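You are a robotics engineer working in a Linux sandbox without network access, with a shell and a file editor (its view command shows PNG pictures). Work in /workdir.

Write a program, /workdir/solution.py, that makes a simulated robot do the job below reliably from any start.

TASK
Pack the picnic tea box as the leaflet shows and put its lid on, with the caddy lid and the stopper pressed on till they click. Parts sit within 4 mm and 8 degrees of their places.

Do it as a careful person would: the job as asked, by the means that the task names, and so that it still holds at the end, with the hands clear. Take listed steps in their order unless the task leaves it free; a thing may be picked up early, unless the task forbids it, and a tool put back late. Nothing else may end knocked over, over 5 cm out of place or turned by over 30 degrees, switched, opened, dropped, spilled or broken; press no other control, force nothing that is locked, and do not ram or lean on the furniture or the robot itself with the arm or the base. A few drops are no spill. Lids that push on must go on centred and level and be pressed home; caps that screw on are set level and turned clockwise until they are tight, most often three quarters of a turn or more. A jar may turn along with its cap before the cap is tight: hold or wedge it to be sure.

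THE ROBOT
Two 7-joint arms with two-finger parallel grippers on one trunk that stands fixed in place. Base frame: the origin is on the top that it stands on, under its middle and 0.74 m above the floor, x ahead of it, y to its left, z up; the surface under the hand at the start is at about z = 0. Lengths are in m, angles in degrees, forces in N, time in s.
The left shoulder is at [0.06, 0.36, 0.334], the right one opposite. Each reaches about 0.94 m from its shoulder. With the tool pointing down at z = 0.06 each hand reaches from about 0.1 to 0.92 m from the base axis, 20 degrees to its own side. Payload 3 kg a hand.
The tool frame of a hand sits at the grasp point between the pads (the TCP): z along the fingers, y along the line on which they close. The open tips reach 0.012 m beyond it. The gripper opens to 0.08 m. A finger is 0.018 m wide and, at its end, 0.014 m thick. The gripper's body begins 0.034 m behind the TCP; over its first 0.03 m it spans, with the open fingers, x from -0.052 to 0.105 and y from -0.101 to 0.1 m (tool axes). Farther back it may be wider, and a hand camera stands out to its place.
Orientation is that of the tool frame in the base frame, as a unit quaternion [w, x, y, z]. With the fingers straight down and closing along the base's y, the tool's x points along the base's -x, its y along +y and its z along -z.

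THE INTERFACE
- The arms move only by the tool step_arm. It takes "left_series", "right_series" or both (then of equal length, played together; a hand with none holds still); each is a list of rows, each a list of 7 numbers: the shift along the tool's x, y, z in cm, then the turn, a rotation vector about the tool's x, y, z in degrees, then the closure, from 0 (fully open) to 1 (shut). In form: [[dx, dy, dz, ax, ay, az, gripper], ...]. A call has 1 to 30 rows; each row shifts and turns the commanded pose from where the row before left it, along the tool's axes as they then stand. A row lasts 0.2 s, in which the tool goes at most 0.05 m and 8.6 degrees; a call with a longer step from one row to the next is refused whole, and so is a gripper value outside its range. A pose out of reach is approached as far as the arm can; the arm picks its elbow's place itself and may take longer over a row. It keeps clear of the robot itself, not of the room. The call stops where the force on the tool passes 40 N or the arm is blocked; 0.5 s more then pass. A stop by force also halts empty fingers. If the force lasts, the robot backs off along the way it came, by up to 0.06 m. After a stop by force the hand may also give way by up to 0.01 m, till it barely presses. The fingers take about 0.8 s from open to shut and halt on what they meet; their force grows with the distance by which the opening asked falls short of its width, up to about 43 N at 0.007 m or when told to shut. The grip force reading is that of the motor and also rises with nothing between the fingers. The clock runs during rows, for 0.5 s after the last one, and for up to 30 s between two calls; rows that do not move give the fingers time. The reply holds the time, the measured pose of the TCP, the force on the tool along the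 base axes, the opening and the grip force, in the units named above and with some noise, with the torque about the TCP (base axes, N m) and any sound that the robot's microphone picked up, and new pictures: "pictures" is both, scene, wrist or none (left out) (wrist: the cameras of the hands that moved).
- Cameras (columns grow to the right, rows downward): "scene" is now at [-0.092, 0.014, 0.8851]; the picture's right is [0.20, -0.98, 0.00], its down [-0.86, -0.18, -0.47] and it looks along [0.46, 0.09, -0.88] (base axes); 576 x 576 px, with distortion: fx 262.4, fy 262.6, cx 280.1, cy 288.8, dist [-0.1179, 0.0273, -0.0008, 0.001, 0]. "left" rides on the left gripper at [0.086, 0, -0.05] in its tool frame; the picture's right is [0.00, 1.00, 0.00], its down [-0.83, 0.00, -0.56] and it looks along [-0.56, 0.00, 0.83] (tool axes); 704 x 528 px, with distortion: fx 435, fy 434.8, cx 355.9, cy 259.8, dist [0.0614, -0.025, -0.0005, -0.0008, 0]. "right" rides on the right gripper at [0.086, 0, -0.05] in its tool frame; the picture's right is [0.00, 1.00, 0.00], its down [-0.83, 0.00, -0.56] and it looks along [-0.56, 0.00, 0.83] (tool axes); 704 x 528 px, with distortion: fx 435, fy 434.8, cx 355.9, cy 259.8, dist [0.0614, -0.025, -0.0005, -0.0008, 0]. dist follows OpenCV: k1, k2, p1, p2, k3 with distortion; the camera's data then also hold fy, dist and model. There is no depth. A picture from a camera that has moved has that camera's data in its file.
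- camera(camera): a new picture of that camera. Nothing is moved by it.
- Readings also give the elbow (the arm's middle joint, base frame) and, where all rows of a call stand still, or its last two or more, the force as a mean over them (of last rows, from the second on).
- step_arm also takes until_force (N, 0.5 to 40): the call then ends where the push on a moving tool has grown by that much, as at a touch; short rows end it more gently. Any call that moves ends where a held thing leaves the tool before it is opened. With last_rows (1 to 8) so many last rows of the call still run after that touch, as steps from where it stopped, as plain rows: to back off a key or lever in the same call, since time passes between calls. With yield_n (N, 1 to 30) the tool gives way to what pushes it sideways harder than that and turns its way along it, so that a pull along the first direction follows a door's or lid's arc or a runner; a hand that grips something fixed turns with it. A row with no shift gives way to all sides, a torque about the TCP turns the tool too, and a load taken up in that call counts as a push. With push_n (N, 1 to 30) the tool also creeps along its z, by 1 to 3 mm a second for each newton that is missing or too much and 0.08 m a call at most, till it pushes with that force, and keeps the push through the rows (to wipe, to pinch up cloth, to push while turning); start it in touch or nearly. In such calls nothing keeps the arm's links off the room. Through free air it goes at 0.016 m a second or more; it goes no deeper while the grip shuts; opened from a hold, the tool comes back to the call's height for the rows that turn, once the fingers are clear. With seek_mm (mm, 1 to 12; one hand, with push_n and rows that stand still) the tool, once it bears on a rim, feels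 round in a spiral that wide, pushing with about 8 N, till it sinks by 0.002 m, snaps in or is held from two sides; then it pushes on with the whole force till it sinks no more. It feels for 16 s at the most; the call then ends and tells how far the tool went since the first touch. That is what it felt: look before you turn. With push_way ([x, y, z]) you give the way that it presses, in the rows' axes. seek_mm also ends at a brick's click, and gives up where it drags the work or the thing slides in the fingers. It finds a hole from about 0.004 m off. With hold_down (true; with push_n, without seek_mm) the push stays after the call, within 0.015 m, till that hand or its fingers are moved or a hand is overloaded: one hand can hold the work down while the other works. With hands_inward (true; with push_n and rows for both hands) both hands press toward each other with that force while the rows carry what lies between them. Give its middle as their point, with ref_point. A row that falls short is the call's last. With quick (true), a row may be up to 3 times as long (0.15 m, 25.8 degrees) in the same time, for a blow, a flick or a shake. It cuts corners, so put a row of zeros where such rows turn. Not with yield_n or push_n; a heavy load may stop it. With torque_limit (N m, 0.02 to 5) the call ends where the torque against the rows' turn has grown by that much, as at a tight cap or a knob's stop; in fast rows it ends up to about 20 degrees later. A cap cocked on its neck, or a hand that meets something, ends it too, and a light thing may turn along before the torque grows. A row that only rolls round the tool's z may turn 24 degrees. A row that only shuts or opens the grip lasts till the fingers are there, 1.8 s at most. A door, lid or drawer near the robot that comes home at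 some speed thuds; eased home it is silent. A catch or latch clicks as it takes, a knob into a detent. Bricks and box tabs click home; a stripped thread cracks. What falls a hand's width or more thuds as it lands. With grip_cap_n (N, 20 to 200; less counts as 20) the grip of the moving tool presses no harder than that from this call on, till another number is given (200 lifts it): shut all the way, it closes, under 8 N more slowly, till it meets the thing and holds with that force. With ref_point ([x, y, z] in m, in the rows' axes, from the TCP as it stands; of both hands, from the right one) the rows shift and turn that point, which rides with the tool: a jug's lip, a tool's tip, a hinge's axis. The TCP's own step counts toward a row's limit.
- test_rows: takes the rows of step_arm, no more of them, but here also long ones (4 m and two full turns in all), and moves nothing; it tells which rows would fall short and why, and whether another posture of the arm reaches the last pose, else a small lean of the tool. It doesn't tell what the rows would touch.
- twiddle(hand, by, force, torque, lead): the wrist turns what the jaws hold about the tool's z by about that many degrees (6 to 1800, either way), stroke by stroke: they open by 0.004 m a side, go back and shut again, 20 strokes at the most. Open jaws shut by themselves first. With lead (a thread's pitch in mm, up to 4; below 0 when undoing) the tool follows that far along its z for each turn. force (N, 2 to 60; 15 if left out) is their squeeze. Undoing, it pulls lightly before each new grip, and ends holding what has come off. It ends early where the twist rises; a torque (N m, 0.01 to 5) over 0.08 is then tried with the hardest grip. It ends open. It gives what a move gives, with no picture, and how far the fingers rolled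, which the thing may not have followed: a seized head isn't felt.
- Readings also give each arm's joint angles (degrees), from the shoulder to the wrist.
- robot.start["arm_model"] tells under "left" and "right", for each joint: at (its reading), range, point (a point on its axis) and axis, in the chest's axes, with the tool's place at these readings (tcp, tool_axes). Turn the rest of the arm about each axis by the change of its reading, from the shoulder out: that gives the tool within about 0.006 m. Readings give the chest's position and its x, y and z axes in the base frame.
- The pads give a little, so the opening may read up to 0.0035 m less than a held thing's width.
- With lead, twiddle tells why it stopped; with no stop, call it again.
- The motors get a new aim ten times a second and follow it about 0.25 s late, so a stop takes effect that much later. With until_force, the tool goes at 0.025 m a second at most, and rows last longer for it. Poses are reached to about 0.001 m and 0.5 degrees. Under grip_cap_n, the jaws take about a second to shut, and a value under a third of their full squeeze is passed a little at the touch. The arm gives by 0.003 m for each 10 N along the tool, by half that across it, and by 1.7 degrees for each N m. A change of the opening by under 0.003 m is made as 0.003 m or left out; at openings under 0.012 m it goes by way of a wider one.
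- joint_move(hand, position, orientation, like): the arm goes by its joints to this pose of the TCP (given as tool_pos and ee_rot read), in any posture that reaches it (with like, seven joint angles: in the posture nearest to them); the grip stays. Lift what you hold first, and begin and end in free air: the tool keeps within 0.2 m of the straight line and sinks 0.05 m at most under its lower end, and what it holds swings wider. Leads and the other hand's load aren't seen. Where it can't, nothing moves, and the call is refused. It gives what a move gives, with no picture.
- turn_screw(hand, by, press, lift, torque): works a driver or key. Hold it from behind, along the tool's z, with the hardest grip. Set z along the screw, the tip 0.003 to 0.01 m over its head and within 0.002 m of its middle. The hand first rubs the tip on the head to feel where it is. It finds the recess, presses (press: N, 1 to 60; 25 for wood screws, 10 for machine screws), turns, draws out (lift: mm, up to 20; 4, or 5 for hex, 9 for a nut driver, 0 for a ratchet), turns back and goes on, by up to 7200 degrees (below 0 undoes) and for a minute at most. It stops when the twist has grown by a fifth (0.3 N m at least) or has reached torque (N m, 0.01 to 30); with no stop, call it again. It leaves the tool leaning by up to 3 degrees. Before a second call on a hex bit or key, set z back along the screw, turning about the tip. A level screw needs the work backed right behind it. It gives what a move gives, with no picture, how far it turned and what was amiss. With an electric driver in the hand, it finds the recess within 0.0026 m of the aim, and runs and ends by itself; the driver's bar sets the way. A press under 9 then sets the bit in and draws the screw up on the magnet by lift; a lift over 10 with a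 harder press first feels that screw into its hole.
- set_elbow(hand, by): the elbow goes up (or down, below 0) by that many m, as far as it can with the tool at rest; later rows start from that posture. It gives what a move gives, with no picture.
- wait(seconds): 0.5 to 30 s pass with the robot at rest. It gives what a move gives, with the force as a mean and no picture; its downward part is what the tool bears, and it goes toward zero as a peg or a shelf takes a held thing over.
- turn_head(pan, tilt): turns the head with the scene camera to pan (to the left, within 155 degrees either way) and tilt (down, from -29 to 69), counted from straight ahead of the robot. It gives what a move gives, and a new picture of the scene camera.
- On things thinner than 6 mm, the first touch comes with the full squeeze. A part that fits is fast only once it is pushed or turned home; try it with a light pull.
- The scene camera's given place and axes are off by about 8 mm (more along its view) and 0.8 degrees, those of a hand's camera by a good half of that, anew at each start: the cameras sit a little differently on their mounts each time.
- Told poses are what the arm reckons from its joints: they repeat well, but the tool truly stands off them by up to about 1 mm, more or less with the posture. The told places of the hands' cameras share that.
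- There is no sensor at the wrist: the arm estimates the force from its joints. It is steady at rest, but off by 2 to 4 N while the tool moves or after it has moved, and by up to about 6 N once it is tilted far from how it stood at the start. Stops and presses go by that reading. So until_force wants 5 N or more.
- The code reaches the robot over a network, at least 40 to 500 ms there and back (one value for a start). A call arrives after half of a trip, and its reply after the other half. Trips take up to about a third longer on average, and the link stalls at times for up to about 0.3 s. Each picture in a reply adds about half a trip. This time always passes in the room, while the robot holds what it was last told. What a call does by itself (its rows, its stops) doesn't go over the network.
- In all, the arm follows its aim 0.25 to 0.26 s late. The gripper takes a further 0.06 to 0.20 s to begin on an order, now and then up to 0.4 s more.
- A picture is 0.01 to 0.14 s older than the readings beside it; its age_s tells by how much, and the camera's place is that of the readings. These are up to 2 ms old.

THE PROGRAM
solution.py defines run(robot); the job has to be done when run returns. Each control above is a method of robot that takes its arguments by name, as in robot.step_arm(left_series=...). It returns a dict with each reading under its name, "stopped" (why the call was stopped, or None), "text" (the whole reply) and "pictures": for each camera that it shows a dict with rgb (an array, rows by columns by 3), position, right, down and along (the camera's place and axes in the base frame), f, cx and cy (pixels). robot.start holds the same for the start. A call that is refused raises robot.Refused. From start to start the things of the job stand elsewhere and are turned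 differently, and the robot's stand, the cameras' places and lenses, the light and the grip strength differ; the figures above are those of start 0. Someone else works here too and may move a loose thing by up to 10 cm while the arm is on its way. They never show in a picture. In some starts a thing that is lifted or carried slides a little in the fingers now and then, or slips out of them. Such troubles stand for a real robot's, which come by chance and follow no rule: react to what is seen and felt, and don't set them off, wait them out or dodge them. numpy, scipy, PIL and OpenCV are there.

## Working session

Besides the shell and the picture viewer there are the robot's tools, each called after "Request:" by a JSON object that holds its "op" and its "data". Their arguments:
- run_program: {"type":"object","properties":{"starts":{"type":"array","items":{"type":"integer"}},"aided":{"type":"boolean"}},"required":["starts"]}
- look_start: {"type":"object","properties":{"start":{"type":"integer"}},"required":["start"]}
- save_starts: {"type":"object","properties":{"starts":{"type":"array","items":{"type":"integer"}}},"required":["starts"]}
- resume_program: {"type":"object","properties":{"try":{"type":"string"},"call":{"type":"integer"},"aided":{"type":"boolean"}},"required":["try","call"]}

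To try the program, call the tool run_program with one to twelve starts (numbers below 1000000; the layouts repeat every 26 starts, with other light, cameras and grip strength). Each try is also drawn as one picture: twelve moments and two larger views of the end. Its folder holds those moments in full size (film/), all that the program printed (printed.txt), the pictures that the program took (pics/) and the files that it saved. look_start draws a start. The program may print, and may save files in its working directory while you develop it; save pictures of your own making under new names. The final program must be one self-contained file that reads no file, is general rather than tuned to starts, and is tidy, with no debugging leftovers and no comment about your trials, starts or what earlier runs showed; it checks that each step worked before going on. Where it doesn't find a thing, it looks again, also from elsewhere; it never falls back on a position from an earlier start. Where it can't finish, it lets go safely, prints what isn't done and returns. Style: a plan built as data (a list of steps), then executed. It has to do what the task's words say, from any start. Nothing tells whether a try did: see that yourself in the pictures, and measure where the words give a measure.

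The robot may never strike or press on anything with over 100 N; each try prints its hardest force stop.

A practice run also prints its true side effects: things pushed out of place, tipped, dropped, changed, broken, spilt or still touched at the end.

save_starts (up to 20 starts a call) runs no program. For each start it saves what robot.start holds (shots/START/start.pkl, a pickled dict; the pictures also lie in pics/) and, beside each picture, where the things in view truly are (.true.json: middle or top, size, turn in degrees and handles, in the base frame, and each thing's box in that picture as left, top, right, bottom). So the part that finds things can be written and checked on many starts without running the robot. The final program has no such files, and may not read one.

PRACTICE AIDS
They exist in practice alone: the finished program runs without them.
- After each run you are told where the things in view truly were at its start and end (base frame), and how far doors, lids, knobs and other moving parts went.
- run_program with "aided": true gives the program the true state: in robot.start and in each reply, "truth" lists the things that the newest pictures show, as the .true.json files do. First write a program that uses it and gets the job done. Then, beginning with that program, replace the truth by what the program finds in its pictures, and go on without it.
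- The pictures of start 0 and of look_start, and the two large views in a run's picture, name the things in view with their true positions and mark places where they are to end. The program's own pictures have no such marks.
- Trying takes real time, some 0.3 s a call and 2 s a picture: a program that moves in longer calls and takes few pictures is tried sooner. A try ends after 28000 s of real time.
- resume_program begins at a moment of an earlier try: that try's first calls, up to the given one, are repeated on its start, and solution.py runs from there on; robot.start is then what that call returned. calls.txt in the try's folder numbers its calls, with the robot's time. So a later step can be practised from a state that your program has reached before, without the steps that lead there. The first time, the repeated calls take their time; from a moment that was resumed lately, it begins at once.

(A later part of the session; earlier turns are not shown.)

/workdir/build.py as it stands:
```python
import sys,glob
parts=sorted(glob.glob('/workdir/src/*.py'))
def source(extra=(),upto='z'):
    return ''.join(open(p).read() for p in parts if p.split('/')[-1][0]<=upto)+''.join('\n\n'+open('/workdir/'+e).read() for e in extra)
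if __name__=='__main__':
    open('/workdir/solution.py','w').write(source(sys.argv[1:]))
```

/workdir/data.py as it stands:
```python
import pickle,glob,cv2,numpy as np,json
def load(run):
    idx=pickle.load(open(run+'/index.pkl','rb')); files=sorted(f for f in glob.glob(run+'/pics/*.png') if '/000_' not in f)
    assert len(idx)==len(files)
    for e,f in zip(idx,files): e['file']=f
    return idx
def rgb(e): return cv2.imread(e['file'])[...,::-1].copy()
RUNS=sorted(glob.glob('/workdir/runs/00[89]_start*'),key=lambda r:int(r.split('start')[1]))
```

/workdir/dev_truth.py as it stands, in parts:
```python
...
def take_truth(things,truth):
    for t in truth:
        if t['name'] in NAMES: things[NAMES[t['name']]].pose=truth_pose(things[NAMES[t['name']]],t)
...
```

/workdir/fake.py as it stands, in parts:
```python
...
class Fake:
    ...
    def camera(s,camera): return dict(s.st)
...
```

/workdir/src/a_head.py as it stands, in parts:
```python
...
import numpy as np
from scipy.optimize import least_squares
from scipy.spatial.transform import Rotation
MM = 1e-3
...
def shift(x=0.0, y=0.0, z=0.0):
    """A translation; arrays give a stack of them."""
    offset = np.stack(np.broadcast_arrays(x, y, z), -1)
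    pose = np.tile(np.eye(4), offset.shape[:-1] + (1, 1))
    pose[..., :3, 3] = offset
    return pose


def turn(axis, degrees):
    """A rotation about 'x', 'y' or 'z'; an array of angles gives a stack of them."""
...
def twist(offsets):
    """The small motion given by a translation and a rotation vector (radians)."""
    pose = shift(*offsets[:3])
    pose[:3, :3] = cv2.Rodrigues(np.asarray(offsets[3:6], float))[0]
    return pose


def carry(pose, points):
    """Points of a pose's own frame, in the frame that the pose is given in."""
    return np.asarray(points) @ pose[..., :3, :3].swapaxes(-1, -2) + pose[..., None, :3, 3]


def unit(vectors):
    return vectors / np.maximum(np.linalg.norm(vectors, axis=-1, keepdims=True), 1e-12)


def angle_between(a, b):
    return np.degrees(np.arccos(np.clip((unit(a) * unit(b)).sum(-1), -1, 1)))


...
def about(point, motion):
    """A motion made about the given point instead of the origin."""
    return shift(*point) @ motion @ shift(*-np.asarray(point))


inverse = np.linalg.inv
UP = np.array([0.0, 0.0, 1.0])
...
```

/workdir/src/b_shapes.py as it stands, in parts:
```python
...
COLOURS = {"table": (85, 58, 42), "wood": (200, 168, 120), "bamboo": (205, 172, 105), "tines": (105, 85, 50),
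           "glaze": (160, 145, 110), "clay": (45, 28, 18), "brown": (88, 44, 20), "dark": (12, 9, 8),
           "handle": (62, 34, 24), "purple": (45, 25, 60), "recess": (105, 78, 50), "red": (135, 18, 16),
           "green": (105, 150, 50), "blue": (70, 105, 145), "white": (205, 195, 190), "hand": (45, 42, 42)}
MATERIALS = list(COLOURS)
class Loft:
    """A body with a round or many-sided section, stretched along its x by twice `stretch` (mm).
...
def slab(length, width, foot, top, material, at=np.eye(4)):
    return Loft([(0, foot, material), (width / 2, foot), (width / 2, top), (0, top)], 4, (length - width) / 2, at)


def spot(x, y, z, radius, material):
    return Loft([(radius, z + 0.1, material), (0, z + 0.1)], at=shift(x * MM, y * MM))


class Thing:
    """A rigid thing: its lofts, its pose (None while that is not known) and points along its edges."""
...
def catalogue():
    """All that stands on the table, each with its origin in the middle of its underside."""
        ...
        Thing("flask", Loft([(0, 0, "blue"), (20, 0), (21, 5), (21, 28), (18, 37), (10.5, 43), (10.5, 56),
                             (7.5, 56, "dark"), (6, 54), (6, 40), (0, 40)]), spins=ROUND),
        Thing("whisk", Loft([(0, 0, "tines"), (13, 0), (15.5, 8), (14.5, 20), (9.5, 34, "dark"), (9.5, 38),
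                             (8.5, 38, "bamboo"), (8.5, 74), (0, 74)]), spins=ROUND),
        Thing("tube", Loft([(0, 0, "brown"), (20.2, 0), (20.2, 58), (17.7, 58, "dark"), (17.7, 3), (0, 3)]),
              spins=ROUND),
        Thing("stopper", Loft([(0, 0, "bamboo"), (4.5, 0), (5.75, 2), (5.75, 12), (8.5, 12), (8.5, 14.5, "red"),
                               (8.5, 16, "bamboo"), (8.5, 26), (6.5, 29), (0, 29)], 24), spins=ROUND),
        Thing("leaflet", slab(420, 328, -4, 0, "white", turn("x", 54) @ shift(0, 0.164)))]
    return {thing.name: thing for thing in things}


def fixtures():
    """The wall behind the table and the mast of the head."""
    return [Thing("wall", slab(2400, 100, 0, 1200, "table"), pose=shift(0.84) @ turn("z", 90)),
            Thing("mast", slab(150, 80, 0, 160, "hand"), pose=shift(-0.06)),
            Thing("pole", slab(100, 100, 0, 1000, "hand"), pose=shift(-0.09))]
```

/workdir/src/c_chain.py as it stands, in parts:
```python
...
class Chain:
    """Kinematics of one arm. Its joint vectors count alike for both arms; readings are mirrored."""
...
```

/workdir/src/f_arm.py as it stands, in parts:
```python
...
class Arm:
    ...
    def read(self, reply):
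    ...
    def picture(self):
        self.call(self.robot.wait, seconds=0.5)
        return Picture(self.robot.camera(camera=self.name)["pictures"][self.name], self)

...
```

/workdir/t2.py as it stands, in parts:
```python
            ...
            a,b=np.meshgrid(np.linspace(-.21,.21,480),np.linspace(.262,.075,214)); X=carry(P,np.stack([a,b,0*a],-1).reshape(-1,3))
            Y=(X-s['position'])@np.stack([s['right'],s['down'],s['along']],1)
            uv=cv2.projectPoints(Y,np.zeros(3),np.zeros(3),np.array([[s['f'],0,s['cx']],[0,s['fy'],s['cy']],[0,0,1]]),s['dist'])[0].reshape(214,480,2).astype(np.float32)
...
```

View /workdir/tmp/a.png

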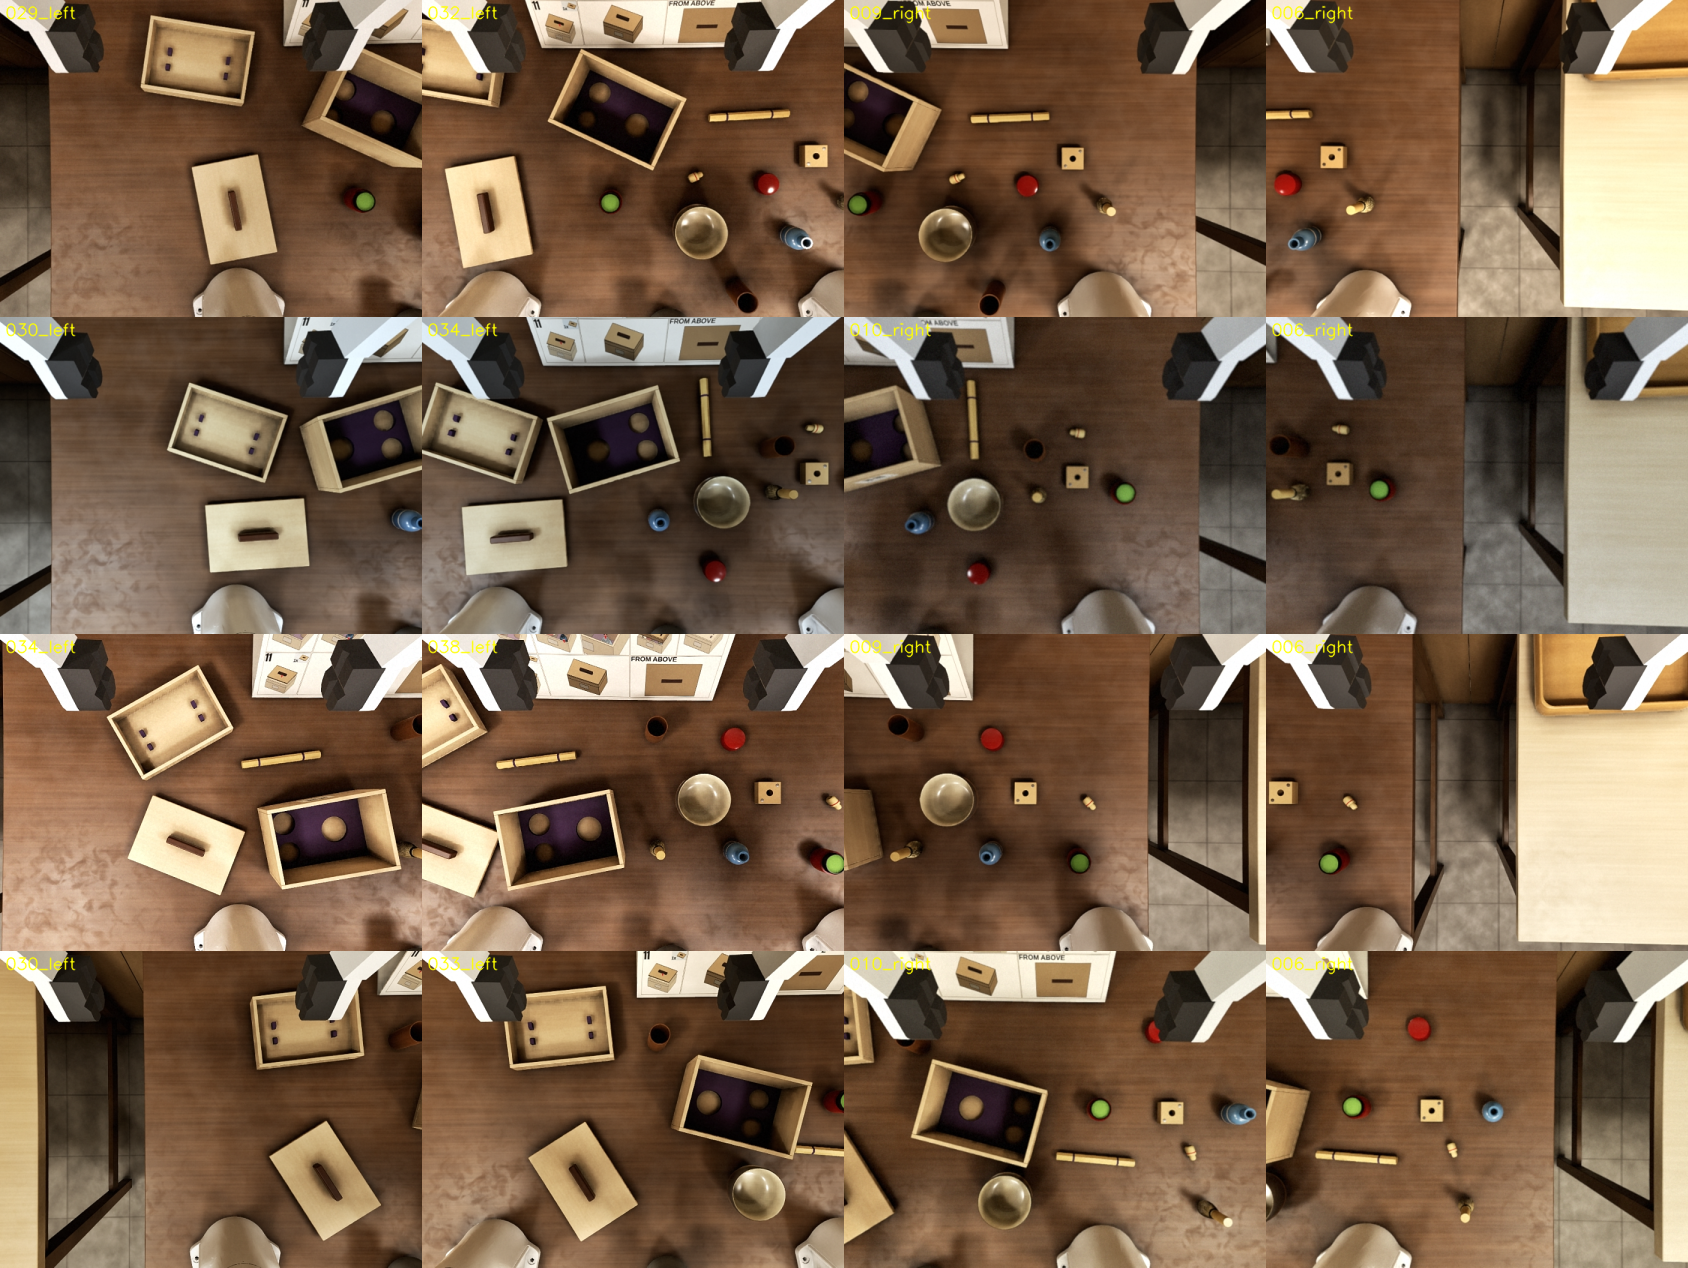

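View /workdir/tmp/b.png

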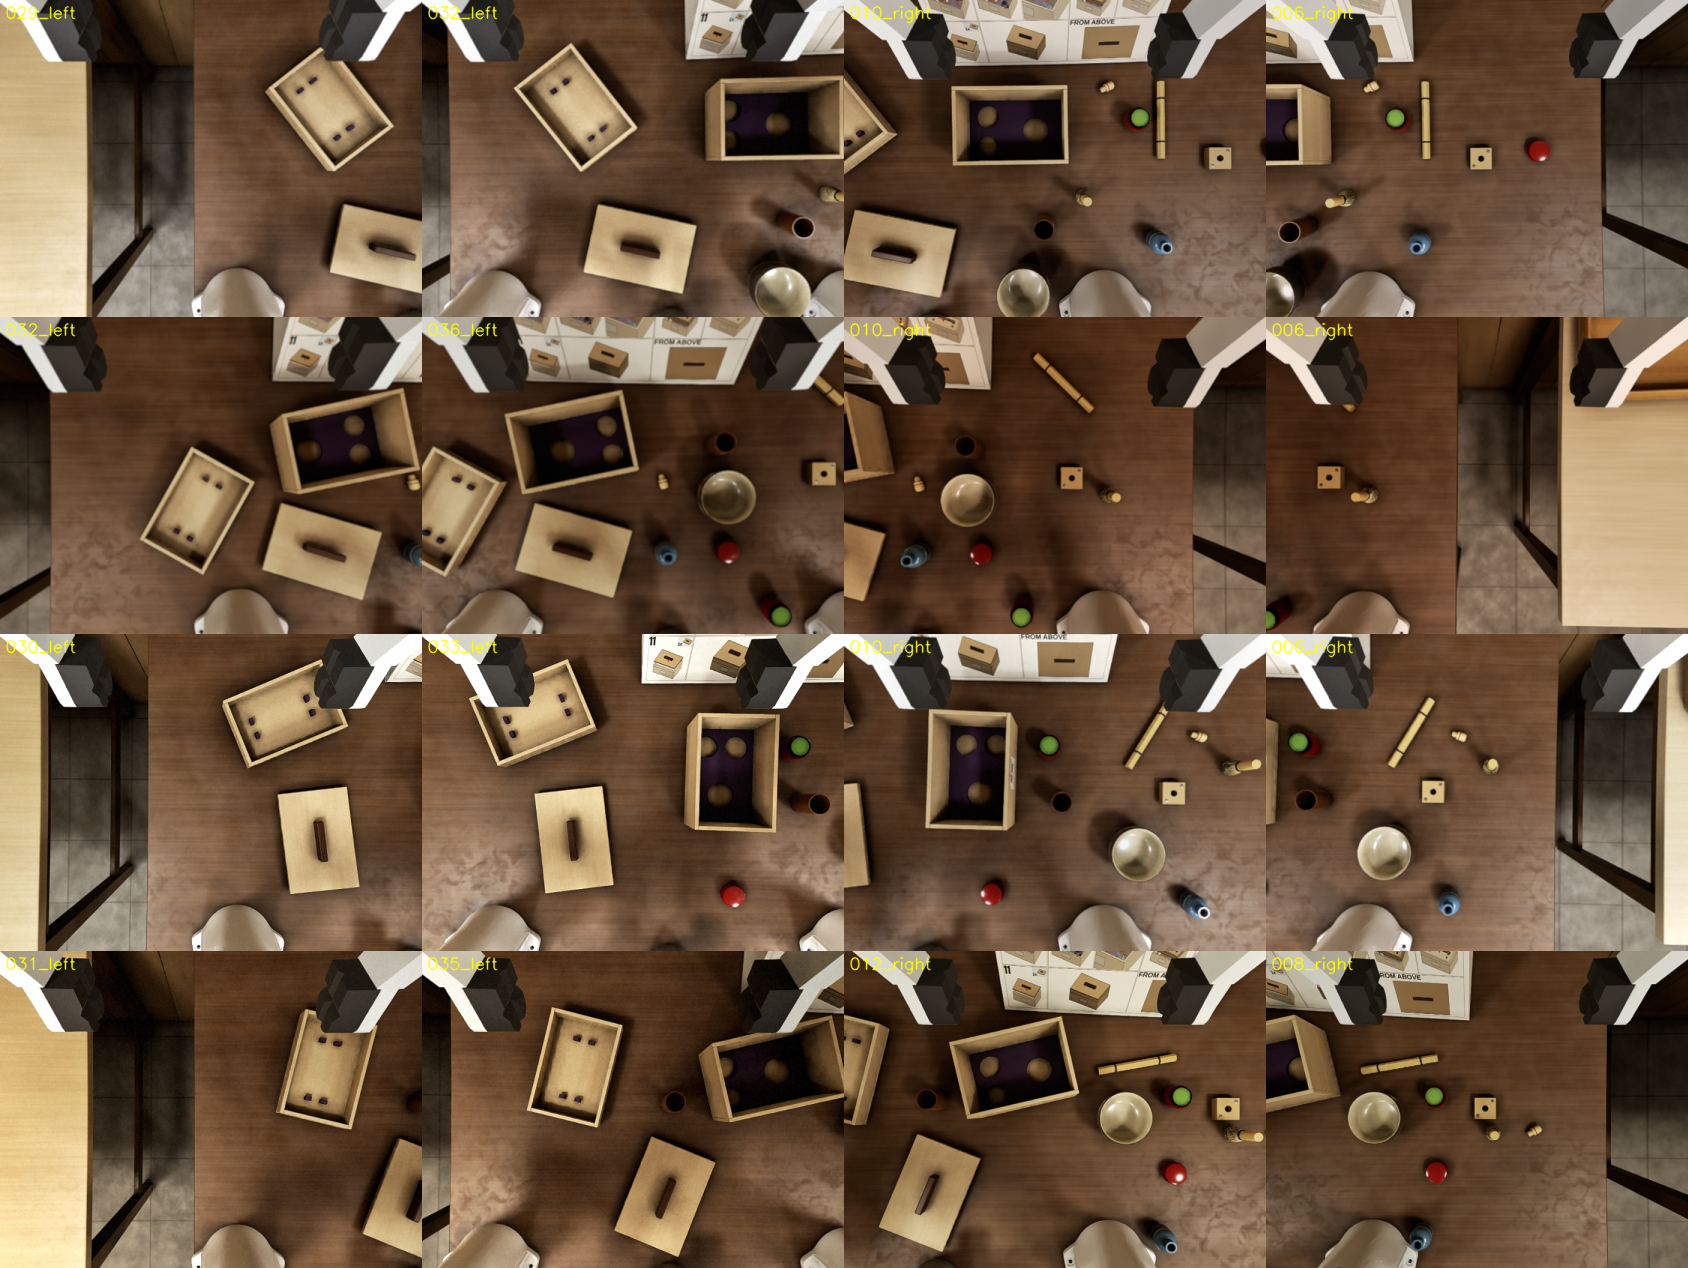

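```bash
cd /workdir && sed -i 's/Thing("leaflet", slab(420, 328, -4, 0, "white", turn("x", 54) @ shift(0, 0.164)))/Thing("leaflet", slab(420, 297, -4, 0, "white", turn("x", 64) @ shift(0, 0.1485)))/; s/pose=shift(0.84) @ turn/pose=shift(0.79) @ turn/' src/b_shapes.py && sed -i 's/^from scipy.optimize/from scipy.ndimage import gaussian_filter1d\nfrom scipy.optimize/' src/a_head.py && cat > src/e_vision.py <<'EOF'


# ---------------------------------------------------------------- seeing

PALETTE = np.array(list(COLOURS.values()), float)
LENS = shift(0.086, 0, -0.05) @ turn("y", -34.24) @ turn("z", 90)
DARKNESS = 12.0


def finger_things(tool, opening):
    """The fingers, with a margin, as they stand in the hand camera's way."""
    lofts = [slab(length, width, foot, top, "hand", shift(0, side * (opening / 2 + middle * MM)))
             for side in (-1, 1) for length, width, foot, top, middle in ((21, 17, -12, 13, 7), (30, 30, -50, -3, 15))]
    return Thing("fingers", *lofts, pose=tool)


def cast(things, eye, rays):
    """What rays from an eye meet first: the multiple of each ray, the material and its shaded colour."""
    quads = np.vstack([carry(thing.pose, thing.quads) for thing in things]) - eye
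    materials = np.hstack([thing.materials for thing in things])
    normals = unit(np.cross(quads[:, 2] - quads[:, 0], quads[:, 3] - quads[:, 1]))
    offsets = (normals * quads[:, 0]).sum(1)
    middle = unit(unit(rays).mean(0))
    cone = angle_between(rays, middle).max() + angle_between(quads, quads[:, :1]).max(1)
    faces = np.flatnonzero((offsets < 0) & (angle_between(quads[:, 0], middle) <= cone))
    fences = np.cross(quads[faces], np.roll(quads[faces], -1, 1)).reshape(-1, 3)
    ray, face = np.nonzero((rays @ fences.T <= 1e-12).reshape(len(rays), -1, 4).all(2))
    face = faces[face]
    along = offsets[face] / (rays[ray] * normals[face]).sum(1)
    order = [k for k in np.argsort(-along) if along[k] > 0]
    depth, material, slope = np.full(len(rays), np.inf), np.zeros(len(rays), int), np.ones(len(rays))
    depth[ray[order]], material[ray[order]], slope[ray[order]] = along[order], materials[face[order]], normals[face[order], 2]
    return depth, material, PALETTE[material] * (0.6 + 0.4 * slope[:, None])


def sample(image, pixels):
    return cv2.remap(image, pixels.astype(np.float32), None, cv2.INTER_LINEAR, borderMode=cv2.BORDER_REPLICATE)


@dataclass
class Match:
    """Points on a thing's edges, and where a picture shows these edges."""
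    points: np.ndarray
    pixels: np.ndarray
    normals: np.ndarray
    weights: np.ndarray
    found: np.ndarray


class Picture:
    """A picture of a hand's camera."""

    def __init__(self, shot, arm):
        self.shot, self.arm = shot, arm
        self.rgb = cv2.GaussianBlur(shot["rgb"].astype(np.float32), (0, 0), 0.7)
        self.size = np.array(self.rgb.shape[1::-1])
        self.told = shift(*shot["position"])
        self.told[:3, :3] = np.transpose([shot["right"], shot["down"], shot["along"]])
        self.fingers = finger_things(arm.pose, arm.opening)
        soft = np.log(cv2.GaussianBlur(self.rgb, (0, 0), 1.5) + DARKNESS)
        self.slopes = np.dstack(np.gradient(soft, axis=(1, 0)))

    @property
    def eye(self):
        return (self.told @ self.arm.mount)[:3, 3]

    def project(self, points):
        x, y, depth = np.moveaxis(carry(inverse(self.told @ self.arm.mount), points), -1, 0)
        x, y = x / np.maximum(depth, MM), y / np.maximum(depth, MM)
        k1, k2, p1, p2, _ = self.shot["dist"]
        r2 = np.minimum(x * x + y * y, 1.3)
        grow = 1 + k1 * r2 + k2 * r2 * r2 + 2 * p1 * y + 2 * p2 * x
        return np.stack([self.shot["f"] * (x * grow + p2 * r2) + self.shot["cx"],
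                         self.shot["fy"] * (y * grow + p1 * r2) + self.shot["cy"]], -1)

    def contains(self, pixels):
        return ((pixels > 5) & (pixels < self.size - 6)).all(-1)

    def edges(self, thing):
        """The edge points of a thing that should show, their normals and the change of colour across them."""
        points = carry(thing.pose, thing.points)
        rays, normals = points - self.eye, thing.normals[thing.sides] @ thing.pose[:3, :3].T
        facing = (normals * rays[:, None]).sum(-1) < 0
        creased = ((normals[:, 0] * normals[:, 1]).sum(1) < 0.6) | (np.ptp(thing.materials[thing.sides], axis=1) > 0)
        chosen = np.flatnonzero(((facing.sum(1) == 1) | facing.all(1) & creased) & self.contains(self.project(points)))
        if not len(chosen):
            return chosen, np.zeros((0, 2)), np.zeros((0, 3))
        rays = rays[chosen]
        reach = np.linalg.norm(rays, axis=1, keepdims=True)
        across = unit(np.cross(rays, thing.tangents[chosen] @ thing.pose[:3, :3].T)) * reach * 1.5 / self.shot["f"]
        things = [other for other in self.arm.scene if other.pose is not None] + [self.fingers]
        depth, material, colour = cast(things, self.eye, np.vstack([rays, rays - across, rays + across]))
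        contrast = np.diff(np.log(colour.reshape(3, -1, 3)[1:] + DARKNESS), axis=0)[0]
        shown = (depth[:len(rays)] > 1 - 1.5 * MM / reach[:, 0]) & (np.linalg.norm(contrast, axis=1) > 0.3)
        shown &= (material.reshape(3, -1) != MATERIALS.index("hand")).all(0)
        normals = unit(self.project(points[chosen] + across) - self.project(points[chosen]))
        return chosen[shown], normals[shown], contrast[shown]

    def match(self, thing, slide, reach):
        """Slides a thing's outline over the picture by up to `slide` pixels, then seeks each edge within `reach`."""
        chosen, normals, contrast = self.edges(thing)
        pixels = self.project(carry(thing.pose, thing.points[chosen]))
        strength, tint = np.linalg.norm(contrast, axis=1), unit(contrast)
        weights = np.minimum(strength, 1.2)
        if not len(chosen):
            return Match(thing.points[chosen], pixels, normals, weights, weights > 0)
        if slide:
            moves = np.array(list(product(np.arange(-slide, slide + 1, 2), repeat=2)))
            column, row = np.moveaxis(np.clip(np.round(pixels + moves[:, None]), 0, self.size - 1).astype(int), -1, 0)
            answers = (self.slopes[row, column] * (normals[:, :, None] * tint[:, None]).reshape(-1, 6)).sum(-1)
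            fits = np.clip(answers / strength, -0.05, 0.12) @ weights
            pixels = pixels + moves[(fits * (1 - 0.1 * np.linalg.norm(moves, axis=1) / slide)).argmax()]
        steps = np.arange(-reach - 3, reach + 3.1, 0.25)
        profiles = sample(self.rgb, pixels[:, None] + steps[:, None] * normals[:, None])
        profiles /= profiles.mean(1, keepdims=True) + DARKNESS
        answers = 4 * gaussian_filter1d((profiles * tint[:, None]).sum(-1), 3, axis=1, order=1)
        peaks = (answers > np.roll(answers, 1, 1)) & (answers >= np.roll(answers, -1, 1)) & (np.abs(steps) <= reach)
        answers = np.where(peaks, answers, 0)
        best = (answers * (1 - 0.4 * (steps / reach) ** 2)).argmax(1)
        found = answers[np.arange(len(best)), best] > 0.015 + 0.035 * strength
        return Match(thing.points[chosen], pixels + steps[best, None] * normals, normals, weights, found)

    def misses(self, thing, match):
        """By how many pixels the edges that were found lie beside those of the thing."""
        return ((self.project(carry(thing.pose, match.points)) - match.pixels) * match.normals).sum(1)[match.found]


def spread(x=0.0, y=0.0, z=0.0, roll=0.0, pitch=0.0, yaw=0.0):
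    """How far a pose may be off, from mm and degrees."""
    return np.r_[np.array([x, y, z]) * MM, np.radians([roll, pitch, yaw])]


def support(pictures, thing):
    """The share of a thing's edges that the pictures show where they should be, and the edges' amount."""
    matches = [picture.match(thing, 0, 2) for picture in pictures]
    amount = sum(match.weights.sum() for match in matches)
    return sum(match.weights[match.found].sum() for match in matches) / (amount + 3), amount


def fit(pictures, thing, leeway, slide=12, frame=None, mount_leeway=spread()):
    """Moves a thing (about the axes of `frame`), and the camera on its mount, till its edges fit the pictures."""
    arm = pictures[0].arm
    frame = shift(*thing.centre) if frame is None else frame
    pose, mount, scales = inverse(frame) @ thing.pose, arm.mount, np.r_[leeway, mount_leeway]
    free = np.flatnonzero(scales)

    def place(values):
        offsets = np.zeros(12)
        offsets[free] = values * scales[free]
        thing.pose, arm.mount = frame @ twist(offsets[:6]) @ pose, mount @ twist(offsets[6:])

    def errors(values, matches, softness):
        place(values)
        misses = np.hstack([picture.misses(thing, match) for picture, match in zip(pictures, matches)])
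        weights = np.hstack([match.weights[match.found] for match in matches])
        return np.r_[np.sign(misses) * np.sqrt(weights * np.log1p((misses / softness) ** 2)), values]

    values = np.zeros(len(free))
    for slide, reach, softness in ((slide, 7, 3.0), (0, 5, 1.5), (0, 3, 0.8)):
        matches = [picture.match(thing, slide, reach) for picture in pictures]
        values = least_squares(errors, values, args=(matches, softness), max_nfev=25).x
        place(values)
    return support(pictures, thing)
EOF
cat > vis.py <<'EOF'
import build,sys,time; exec(build.source(['dev_truth.py']))
from data import *
np.set_printoptions(precision=2,suppress=True,linewidth=220)
class FA:
    def __init__(s,scene): s.scene=scene; s.mount=np.eye(4)
def world():
    things=catalogue(); scene=list(things.values())
    st=pickle.load(open('/workdir/shots/0/start.pkl','rb'))
    scene+=[Chain(st['arm_model'][h],st['chest position']).foot for h in ('left','right')]
    return things,{h:FA(scene) for h in ('left','right')}
def pic(e,arms):
    a=arms[e['hand']]; a.pose=e['tool']; a.opening=e['opening']; return Picture(dict(e['shot'],rgb=rgb(e)),a)
def draw(p,things,crop=None,zoom=1,gamma=0.7,found=True):
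    im=(255*(p.shot['rgb']/255.)**gamma).astype(np.uint8)[...,::-1].copy(); o=np.zeros(2)
    if crop:
        uv=p.project(carry(things[0].pose,things[0].points)); c=(uv.max(0)+uv.min(0))/2; half=(uv.max(0)-uv.min(0)).max()/2*1.15+4; zoom=crop/2/half; o=c-half
    im=cv2.warpAffine(im,np.array([[zoom,0,-o[0]*zoom],[0,zoom,-o[1]*zoom]]),(crop,crop) if crop else (int(704*zoom),int(528*zoom)),flags=cv2.INTER_CUBIC)
    for t in things:
        m=p.match(t,0,2); uv=(p.project(carry(t.pose,m.points))-o)*zoom
        for q,f in zip(uv,m.found): cv2.circle(im,tuple(np.round(q*16).astype(int).tolist()),16,(0,255,0) if f else (255,0,255),-1,cv2.LINE_AA,4)
    return im[::-1,::-1].copy()
def sheet(ims,cols,out='tmp/a.png'):
    ims=list(ims)
    while len(ims)%cols: ims.append(ims[0]*0)
    cv2.imwrite(out,np.vstack([np.hstack(ims[i:i+cols]) for i in range(0,len(ims),cols)]))
def mvec(m): return np.r_[m[:3,3]*1000,np.degrees(Rotation.from_matrix(m[:3,:3]).as_rotvec())]
EOF
cat > t_cal.py <<'EOF'
from vis import *
out={}
for r in RUNS:
    idx=load(r); things,arms=world()
    for h in ('right','left'):
        es=[e for e in idx if e['hand']==h and (e['tag'].startswith('cal') or e['tag']=='survey')]
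        for e in idx[:10][::-1]: take_truth(things,e['truth'])
        things['stopper'].pose=None
        ps=[pic(e,arms) for e in es]; box=things['box']; P0=box.pose.copy(); t=time.time()
        for sl in (36,6): s=fit(ps,box,spread(15,15,0,0,0,3),sl,mount_leeway=spread(8,8,10,1,1,1))
        d=mvec(inverse(P0)@box.pose); res=np.hstack([p.misses(box,p.match(box,0,2)) for p in ps])
        print(r[-7:],h[0],len(ps),'box',d[[0,1,5]],'mount',mvec(arms[h].mount),'sup %.2f res %.2f t %.1f'%(s[0],np.median(abs(res)),time.time()-t))
        out[r,h]=(arms[h].mount,box.pose)
        if r==RUNS[6] and h=='right': sheet([draw(p,[t for t in things.values() if t.pose is not None]) for p in ps[1:]],2)
pickle.dump(out,open('tmp/cal.pkl','wb'))
EOF
python t_cal.py
```

```text
_start0 r 5 box [ 0.32 -0.43 -0.19] mount [ 1.96 -0.69 -0.05  0.38  0.08  0.2 ] sup 0.97 res 0.25 t 2.0
_start0 l 5 box [-0.28  0.46  0.02] mount [-2.   -6.62 -9.67 -0.02  0.2   0.58] sup 0.97 res 0.25 t 2.1
_start1 r 5 box [ 0.18 -0.13 -0.57] mount [-1.88  0.38 -4.74  0.54 -0.24 -0.01] sup 0.98 res 0.25 t 2.2
_start1 l 5 box [-1.23 -0.51  0.26] mount [-1.89 -4.91 -0.08  0.41  0.48 -0.99] sup 0.97 res 0.25 t 2.3
_start2 r 5 box [-1.33 -0.8   0.3 ] mount [-1.35 -1.51  1.41 -0.11 -0.6  -0.33] sup 0.97 res 0.25 t 1.8
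_start2 l 5 box [ 0.32 -0.56  0.36] mount [ 1.45 -0.94 -1.64  0.02 -0.24 -0.39] sup 0.98 res 0.25 t 2.3
_start3 r 5 box [0.3  0.28 0.02] mount [-4.62  2.82  0.21  0.15 -0.23  0.37] sup 0.96 res 0.25 t 2.4
_start3 l 5 box [-0.5  -0.64  0.37] mount [-1.28  1.94 -7.22 -0.61  0.18 -0.65] sup 0.97 res 0.25 t 2.3
_start4 r 5 box [-0.48  0.29 -0.27] mount [-8.72  0.79 -1.43  0.05  0.45 -0.31] sup 0.98 res 0.25 t 1.6
_start4 l 5 box [-0.93 -0.55 -0.42] mount [-2.25 -1.85 -4.58  0.14 -0.    0.42] sup 0.97 res 0.25 t 1.7
_start5 r 5 box [-0.79 -0.81 -0.02] mount [ 1.33  0.2  -1.73  0.35  0.13  0.68] sup 0.96 res 0.25 t 2.5
_start5 l 5 box [-0.71  0.78  0.12] mount [ 2.7   2.58 10.18 -0.25  0.13 -0.13] sup 0.97 res 0.25 t 2.4
_start6 r 5 box [ 0.5  -0.11  0.19] mount [ 3.78  2.93 -5.08  0.2   0.23 -0.33] sup 0.97 res 0.25 t 2.0
_start6 l 5 box [-0.56  0.72  0.34] mount [-3.69  0.95 -6.8   0.21  0.19  0.25] sup 0.98 res 0.25 t 2.2
_start7 r 5 box [ 0.76 -0.78  0.18] mount [ 4.28 -3.73  3.59  0.29  0.21  0.17] sup 0.98 res 0.25 t 2.2
_start7 l 5 box [0.2  0.43 0.27] mount [-2.97 -7.1  -7.55  0.35 -0.12 -0.1 ] sup 0.97 res 0.25 t 2.2
_start8 r 5 box [-0.42 -0.21 -0.21] mount [ 1.11  1.62  1.6  -0.16 -0.18 -0.16] sup 0.98 res 0.25 t 1.9
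_start8 l 2 box [-2.56 -2.25 -0.18] mount [ 0.75  4.73 -0.52 -0.03  0.2  -0.15] sup 0.99 res 0.25 t 0.8
_start9 r 5 box [ 0.08 -0.12  0.72] mount [ 0.21  5.75 15.34 -0.08  0.2  -0.19] sup 0.98 res 0.25 t 2.6
_start9 l 5 box [0.32 0.13 0.72] mount [ 0.27 -2.77  4.81 -0.02  0.22  0.1 ] sup 0.96 res 0.25 t 2.6
start10 r 5 box [ 0.15 -0.22  0.06] mount [-2.73  0.17 -3.07 -0.09 -0.29 -0.06] sup 0.98 res 0.25 t 2.5
start10 l 5 box [-0.2   0.99  0.35] mount [-0.52 -1.71 -0.9  -0.06 -0.25 -0.58] sup 0.97 res 0.25 t 2.5
start11 r 5 box [0.13 0.04 0.35] mount [-0.61  6.39  0.2   0.16 -0.16 -0.52] sup 0.97 res 0.25 t 2.0
start11 l 5 box [-0.9   0.76  0.72] mount [-2.45 -2.69 -8.97  0.53 -0.33  0.09] sup 0.98 res 0.25 t 2.7
start12 r 5 box [ 1.39 -1.18  0.01] mount [ 5.1  -0.88 -1.83  0.36  0.24  0.14] sup 0.99 res 0.25 t 2.1
start12 l 5 box [0.62 0.53 0.13] mount [-2.48  0.68 -5.84 -0.1   0.32  0.03] sup 0.96 res 0.25 t 2.5
start13 r 5 box [-0.63 -0.15 -0.41] mount [ 0.96 -1.28 -8.22 -0.25 -0.48  0.38] sup 0.99 res 0.25 t 2.0
start13 l 5 box [ 0.26 -0.6  -0.26] mount [ 0.97 -1.44  4.35  0.4  -0.17  0.09] sup 0.96 res 0.25 t 1.9
start14 r 5 box [-0.72 -1.45  0.01] mount [ 0.62  4.27 -4.66  0.19 -0.34 -0.31] sup 0.98 res 0.25 t 2.2
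start14 l 5 box [-0.38  0.43  0.2 ] mount [-6.37 -1.13  4.47 -0.1   0.1  -0.4 ] sup 0.96 res 0.25 t 2.1
start15 r 5 box [-1.38  0.86  0.39] mount [-0.97  1.62 -0.94 -0.05 -0.36  0.06] sup 0.98 res 0.25 t 2.3
start15 l 5 box [-0.07 -0.31  0.74] mount [ 2.59 -0.36 -6.21  0.46  0.12  0.05] sup 0.95 res 0.25 t 2.1
start16 r 5 box [ 0.46 -1.63 -0.34] mount [ 6.19  1.93 -8.1  -0.2  -0.35 -0.42] sup 0.98 res 0.25 t 1.8
start16 l 2 box [ 4.33 -1.24 -0.23] mount [-2.89 -3.78 -1.94 -0.39 -0.3  -0.06] sup 0.97 res 0.25 t 0.8
start17 r 5 box [-0.14 -0.62 -0.39] mount [-1.56  4.82 -2.28 -0.1  -0.47 -0.45] sup 0.98 res 0.25 t 2.0
start17 l 5 box [ 0.02  0.87 -0.35] mount [3.   2.34 6.39 0.21 0.14 0.35] sup 0.98 res 0.25 t 2.3
start18 r 5 box [-0.93  0.52 -0.04] mount [-0.9  -0.61 -3.06  0.    0.03  0.48] sup 0.97 res 0.25 t 2.1
start18 l 5 box [-0.18 -0.57  0.13] mount [ 2.32 -2.11 -4.91 -0.09  0.11  0.  ] sup 0.97 res 0.25 t 2.2
start19 r 5 box [-0.89  0.92 -0.51] mount [ 1.59  2.15  0.23  0.29 -0.24 -0.53] sup 0.98 res 0.25 t 2.1
start19 l 5 box [-0.1   0.23 -0.28] mount [ 2.22 -1.16 -2.62 -0.16 -0.27 -0.46] sup 0.97 res 0.25 t 2.1
start20 r 5 box [ 0.76 -0.68  0.25] mount [-1.37  0.23  0.46 -0.24  0.37  0.45] sup 0.94 res 0.25 t 1.6
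start20 l 5 box [-0.19 -0.16  0.36] mount [-1.37  1.97 -4.79  0.03 -0.58 -0.36] sup 0.98 res 0.25 t 1.5
start21 r 5 box [-0.13  0.2  -0.52] mount [-2.63  3.86 -7.41  0.11  0.06 -0.11] sup 0.99 res 0.25 t 1.7
start21 l 5 box [-1.66  0.72 -0.35] mount [ 2.07 -2.53  4.62  0.26 -0.36 -0.46] sup 0.97 res 0.25 t 1.9
start22 r 5 box [-0.42 -0.54  0.  ] mount [  1.83   0.73 -10.84  -0.59   0.22   0.03] sup 0.95 res 0.25 t 1.7
start22 l 5 box [ 1.22 -0.4  -0.02] mount [-1.03 -0.49 -5.28 -0.41  0.41  0.02] sup 0.99 res 0.25 t 2.0
start23 r 5 box [ 1.21 -0.93  0.27] mount [ 2.37 -2.25 -8.05  0.07  0.48 -0.26] sup 0.99 res 0.25 t 1.8
start23 l 5 box [-0.26  0.46  0.52] mount [ 0.61  3.69  3.22  0.07 -0.18 -0.41] sup 0.96 res 0.25 t 1.7
```

View /workdir/tmp/a.png

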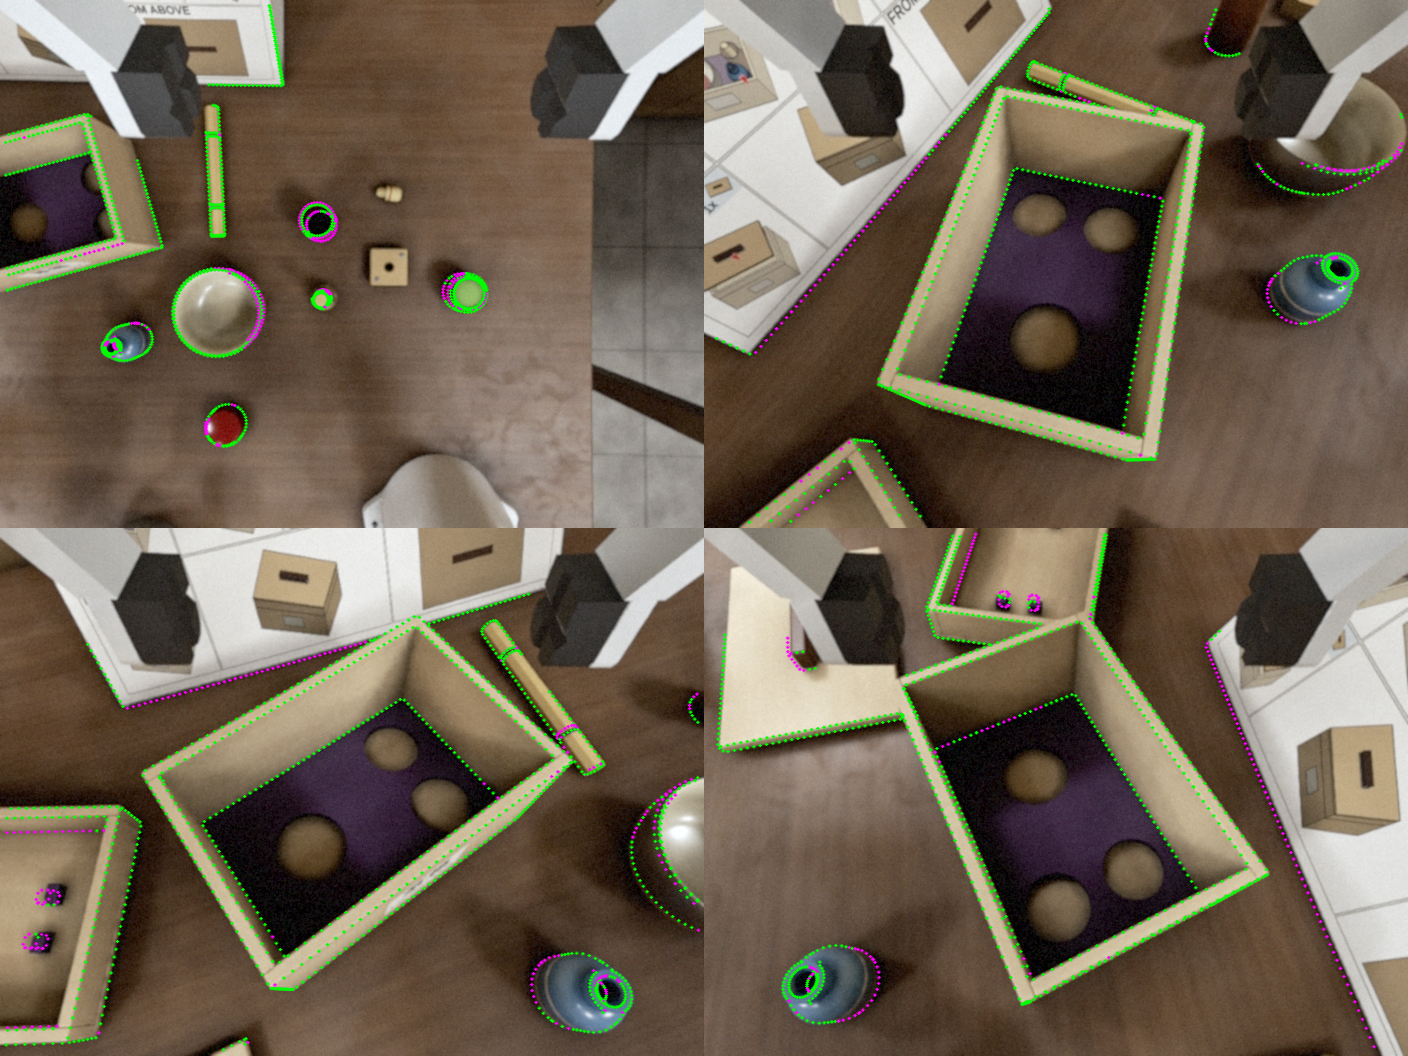

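```bash
cd /workdir && python - <<'EOF'
s=open('src/b_shapes.py').read()
s=s.replace('''    return Loft([(radius, z + 0.1, material), (0, z + 0.1)], at=shift(x * MM, y * MM))''','''    return Loft([(radius, z, material), (radius, z + 0.1), (0, z + 0.1)], at=shift(x * MM, y * MM))''')
open('src/b_shapes.py','w').write(s)
EOF
cat > t_prof.py <<'EOF'
from vis import *
cal=pickle.load(open('tmp/cal.pkl','rb'))
names=sys.argv[1].split(',')
for name in names:
  groups={}; errs=[]; ims=[]; sups=[]
  for r in RUNS[::int(sys.argv[2]) if len(sys.argv)>2 else 1]:
    idx=load(r); things,arms=world(); th=things[name]
    for e in idx[:10][::-1]: take_truth(things,e['truth'])
    for h in arms: arms[h].mount=cal[r,h][0]
    for e in idx:
        take_truth(things,e['truth'])
        if not(e['tag'].rsplit('_',1)[0]==name or name=='box' and e['tag'] in('cal0','cal2') or name==e['tag']): continue
        if e['hand']=='left' and r[-2:] in('t8','16'): continue
        P0=th.pose.copy(); p=pic(e,arms)
        if name=='stopper':
            best=None
            for y in range(0,360,30):
                th.pose=about(P0[:3,3]+P0[:3,2]*0.0145,turn('z',y))@P0; s=fit([p],th,spread(3,3,0,0,0,20),8)
                if best is None or s[0]>best[0][0]: best=(s,th.pose)
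            s,th.pose=best; P0=shift(*(P0[:3,3]+P0[:3,2]*0.0145-th.pose[:3,2]*0.0145-th.pose[:3,3]))@th.pose
        else:
            things['stopper'].pose=None
            s=fit([p],th,spread(4,4,0,0,0,2 if len(th.spins)<9 else 0),8)
        errs.append(np.r_[(th.pose-P0)[:2,3]*1000,((th.pose-P0)[:2,3]*1000)@unit(P0[:2,3]-p.eye[:2])]); sups.append(s[0])
        if len(ims)<8: ims.append(draw(p,[th],crop=380))
        m=p.match(th,0,5); miss=-p.misses(th,m); P=m.points[m.found]; N=m.normals[m.found]
        ch=p.edges(th)[0][m.found]; firsts=np.cumsum([0]+[len(l.quads) for l in th.lofts])
        for k,(x,n,d,c) in enumerate(zip(P,N,miss,ch)):
            li=np.searchsorted(firsts,th.sides[c,0],'right')-1; l=th.lofts[li]; a,b=(th.sides[c]-firsts[li])//l.sides
            y=carry(inverse(l.at),[x])[0]
            if l.sides==4: er=np.array([np.sign(y[0]),0,0]) if abs(y[0])-l.stretch>abs(y[1]) else np.array([0,np.sign(y[1]),0])
            else: er=unit(y*[1,1,0])
            key=(li,'ring',max(a,b),tuple((l.profile[max(a,b)]*1000).round(1).tolist())) if a!=b else (li,'side',a,tuple((l.profile[a]*1000).round(1).tolist()))
            if l.sides==4 and a!=b: key+=('x' if er[0] else 'y',)
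            W=th.pose@l.at; uv=p.project(carry(W,np.array([y,y+er*MM,y+UP*MM,y+[MM,0,0],y+[0,MM,0]])))
            groups.setdefault(key,[]).append([*((uv[1:]-uv[0])@n),d])
  errs=np.array(errs); print(name,len(errs),'err sd',errs.std(0),'mean',errs.mean(0),'max',abs(errs).max(0),'support',np.percentile(sups,[0,10,50]))
  for k in sorted(groups):
    A=np.array(groups[k])
    if len(A)<40: continue
    cols=[0] if k[1]=='side' else [0,1,2,3] if k[0]>0 else [0,1]
    f=lambda x:np.r_[A[:,cols]@x-A[:,4],x*0.7]
    x=least_squares(f,np.zeros(len(cols)),loss='cauchy',f_scale=0.8).x
    print('   ',k[0],k[1],*k[3:],len(A),'d',x,'res %.2f'%np.median(abs(f(x))))
  sheet(ims,4,f'tmp/p_{name}.png')
EOF
python t_prof.py box,bowl,caddy,"caddy lid",tube,whisk 2>&1; python - <<'EOF'
import cv2,numpy as np
cv2.imwrite('/workdir/tmp/a.png',np.vstack([cv2.imread(f'/workdir/tmp/p_{n}.png')[380:] for n in ('bowl','caddy','caddy lid','tube','whisk')]))
EOF
```

```text
box 92 err sd [0.59 0.75 0.66] mean [-0.17  0.09 -0.1 ] max [1.5  1.88 1.8 ] support [0.76 0.81 0.86]
    0 ring (70.0, 0.0) x 1073 d [0.18 0.04] res 0.21
    0 ring (70.0, 0.0) y 2173 d [0.14 0.7 ] res 0.15
    0 ring (70.0, 92.0) x 5228 d [-0.04 -0.1 ] res 0.17
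    0 ring (70.0, 92.0) y 7481 d [-0.08 -0.06] res 0.16
    0 ring (63.0, 92.0) x 4783 d [0.02 0.02] res 0.30
    0 ring (63.0, 92.0) y 7176 d [ 0.05 -0.1 ] res 0.23
    0 ring (63.0, 13.0) x 3140 d [0.09 1.77] res 0.27
    0 ring (63.0, 13.0) y 4745 d [-0.01  1.72] res 0.22
    0 side (70.0, 0.0) 3356 d [-0.22] res 0.25
    0 side (63.0, 92.0) 266 d [0.45] res 0.47
    1 ring (25.0, 13.1) 2600 d [-0.07 -3.09 -0.16  0.09] res 0.60
    1 side (25.0, 13.0) 139 d [0.55] res 0.54
    2 ring (21.0, 13.1) 2140 d [-0.6  -3.38  0.63  0.44] res 0.83
    2 side (21.0, 13.0) 106 d [0.16] res 0.70
    3 ring (21.0, 13.1) 2351 d [ 0.23 -3.72  0.86 -0.33] res 1.13
    3 side (21.0, 13.0) 134 d [1.06] res 1.08
bowl 19 err sd [0.73 0.86 0.81] mean [-0.49  0.36 -0.21] max [1.75 1.67 1.43] support [0.4  0.44 0.52]
    0 ring (49.0, 38.0) 272 d [-0.15 -3.33] res 0.65
    0 ring (50.3, 56.0) 1012 d [0.09 0.98] res 0.94
    0 ring (48.5, 57.5) 1351 d [0.36 1.32] res 0.92
    0 ring (46.8, 56.0) 132 d [-0.85 -4.7 ] res 0.66
    0 side (44.5, 22.0) 49 d [0.79] res 1.31
    0 side (49.0, 38.0) 89 d [0.03] res 0.41
caddy 21 err sd [0.74 0.94 0.67] mean [ 0.29 -0.36  0.91] max [1.83 2.05 2.04] support [0.66 0.69 0.72]
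    0 ring (23.0, 5.0) 243 d [-0.75 -0.51] res 0.72
    0 ring (23.0, 32.0) 306 d [ 0.3  -0.46] res 0.37
    0 ring (20.0, 32.0) 317 d [-0.26 -1.05] res 0.23
    0 ring (20.0, 42.0) 495 d [ 0.03 -3.12] res 0.40
    0 ring (18.5, 43.0) 275 d [-0.71 -1.37] res 0.18
    0 ring (17.5, 40.0) 643 d [-0.2  -0.89] res 0.36
    0 side (23.0, 5.0) 241 d [-0.42] res 0.90
    0 side (20.0, 32.0) 126 d [0.] res 0.25
caddy lid 32 err sd [0.99 0.82 0.96] mean [ 0.67  0.48 -0.29] max [2.28 1.83 2.27] support [0.44 0.5  0.69]
    0 ring (23.5, 0.0) 406 d [-0.25 -0.25] res 1.36
    0 ring (23.5, 13.0) 382 d [-0.11 -0.58] res 1.12
    0 ring (21.0, 18.0) 345 d [ 0.07 -0.19] res 0.71
    0 side (23.5, 0.0) 176 d [-0.27] res 1.21
    0 side (23.5, 13.0) 100 d [-0.15] res 0.75
tube 40 err sd [0.65 0.86 0.78] mean [0.23 0.28 0.32] max [1.66 2.33 1.8 ] support [0.47 0.52 0.65]
    0 ring (20.2, 0.0) 518 d [1.07 1.62] res 1.45
    0 ring (20.2, 58.0) 1184 d [-0.78 -1.41] res 1.02
    0 ring (17.7, 58.0) 1404 d [ 0.42 -0.02] res 0.34
    0 ring (17.7, 3.0) 185 d [-0.44  0.52] res 2.17
    0 side (20.2, 0.0) 699 d [-0.24] res 1.99
whisk 38 err sd [0.74 0.86 0.82] mean [-0.01  0.08 -0.25] max [1.3  2.16 2.15] support [0.6  0.7  0.76]
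    0 ring (13.0, 0.0) 180 d [-0.88  0.5 ] res 2.27
    0 ring (15.5, 8.0) 395 d [-1.    0.35] res 1.83
    0 ring (9.5, 34.0) 632 d [0.68 1.33] res 0.25
    0 ring (9.5, 38.0) 804 d [0.35 2.94] res 0.95
    0 ring (8.5, 38.0) 637 d [0.24 0.72] res 0.46
    0 ring (8.5, 74.0) 1265 d [-0.47  0.66] res 0.59
    0 side (13.0, 0.0) 114 d [-0.94] res 1.42
    0 side (15.5, 8.0) 52 d [-0.42] res 2.23
    0 side (9.5, 34.0) 74 d [0.82] res 0.26
    0 side (8.5, 38.0) 568 d [0.03] res 0.19
```

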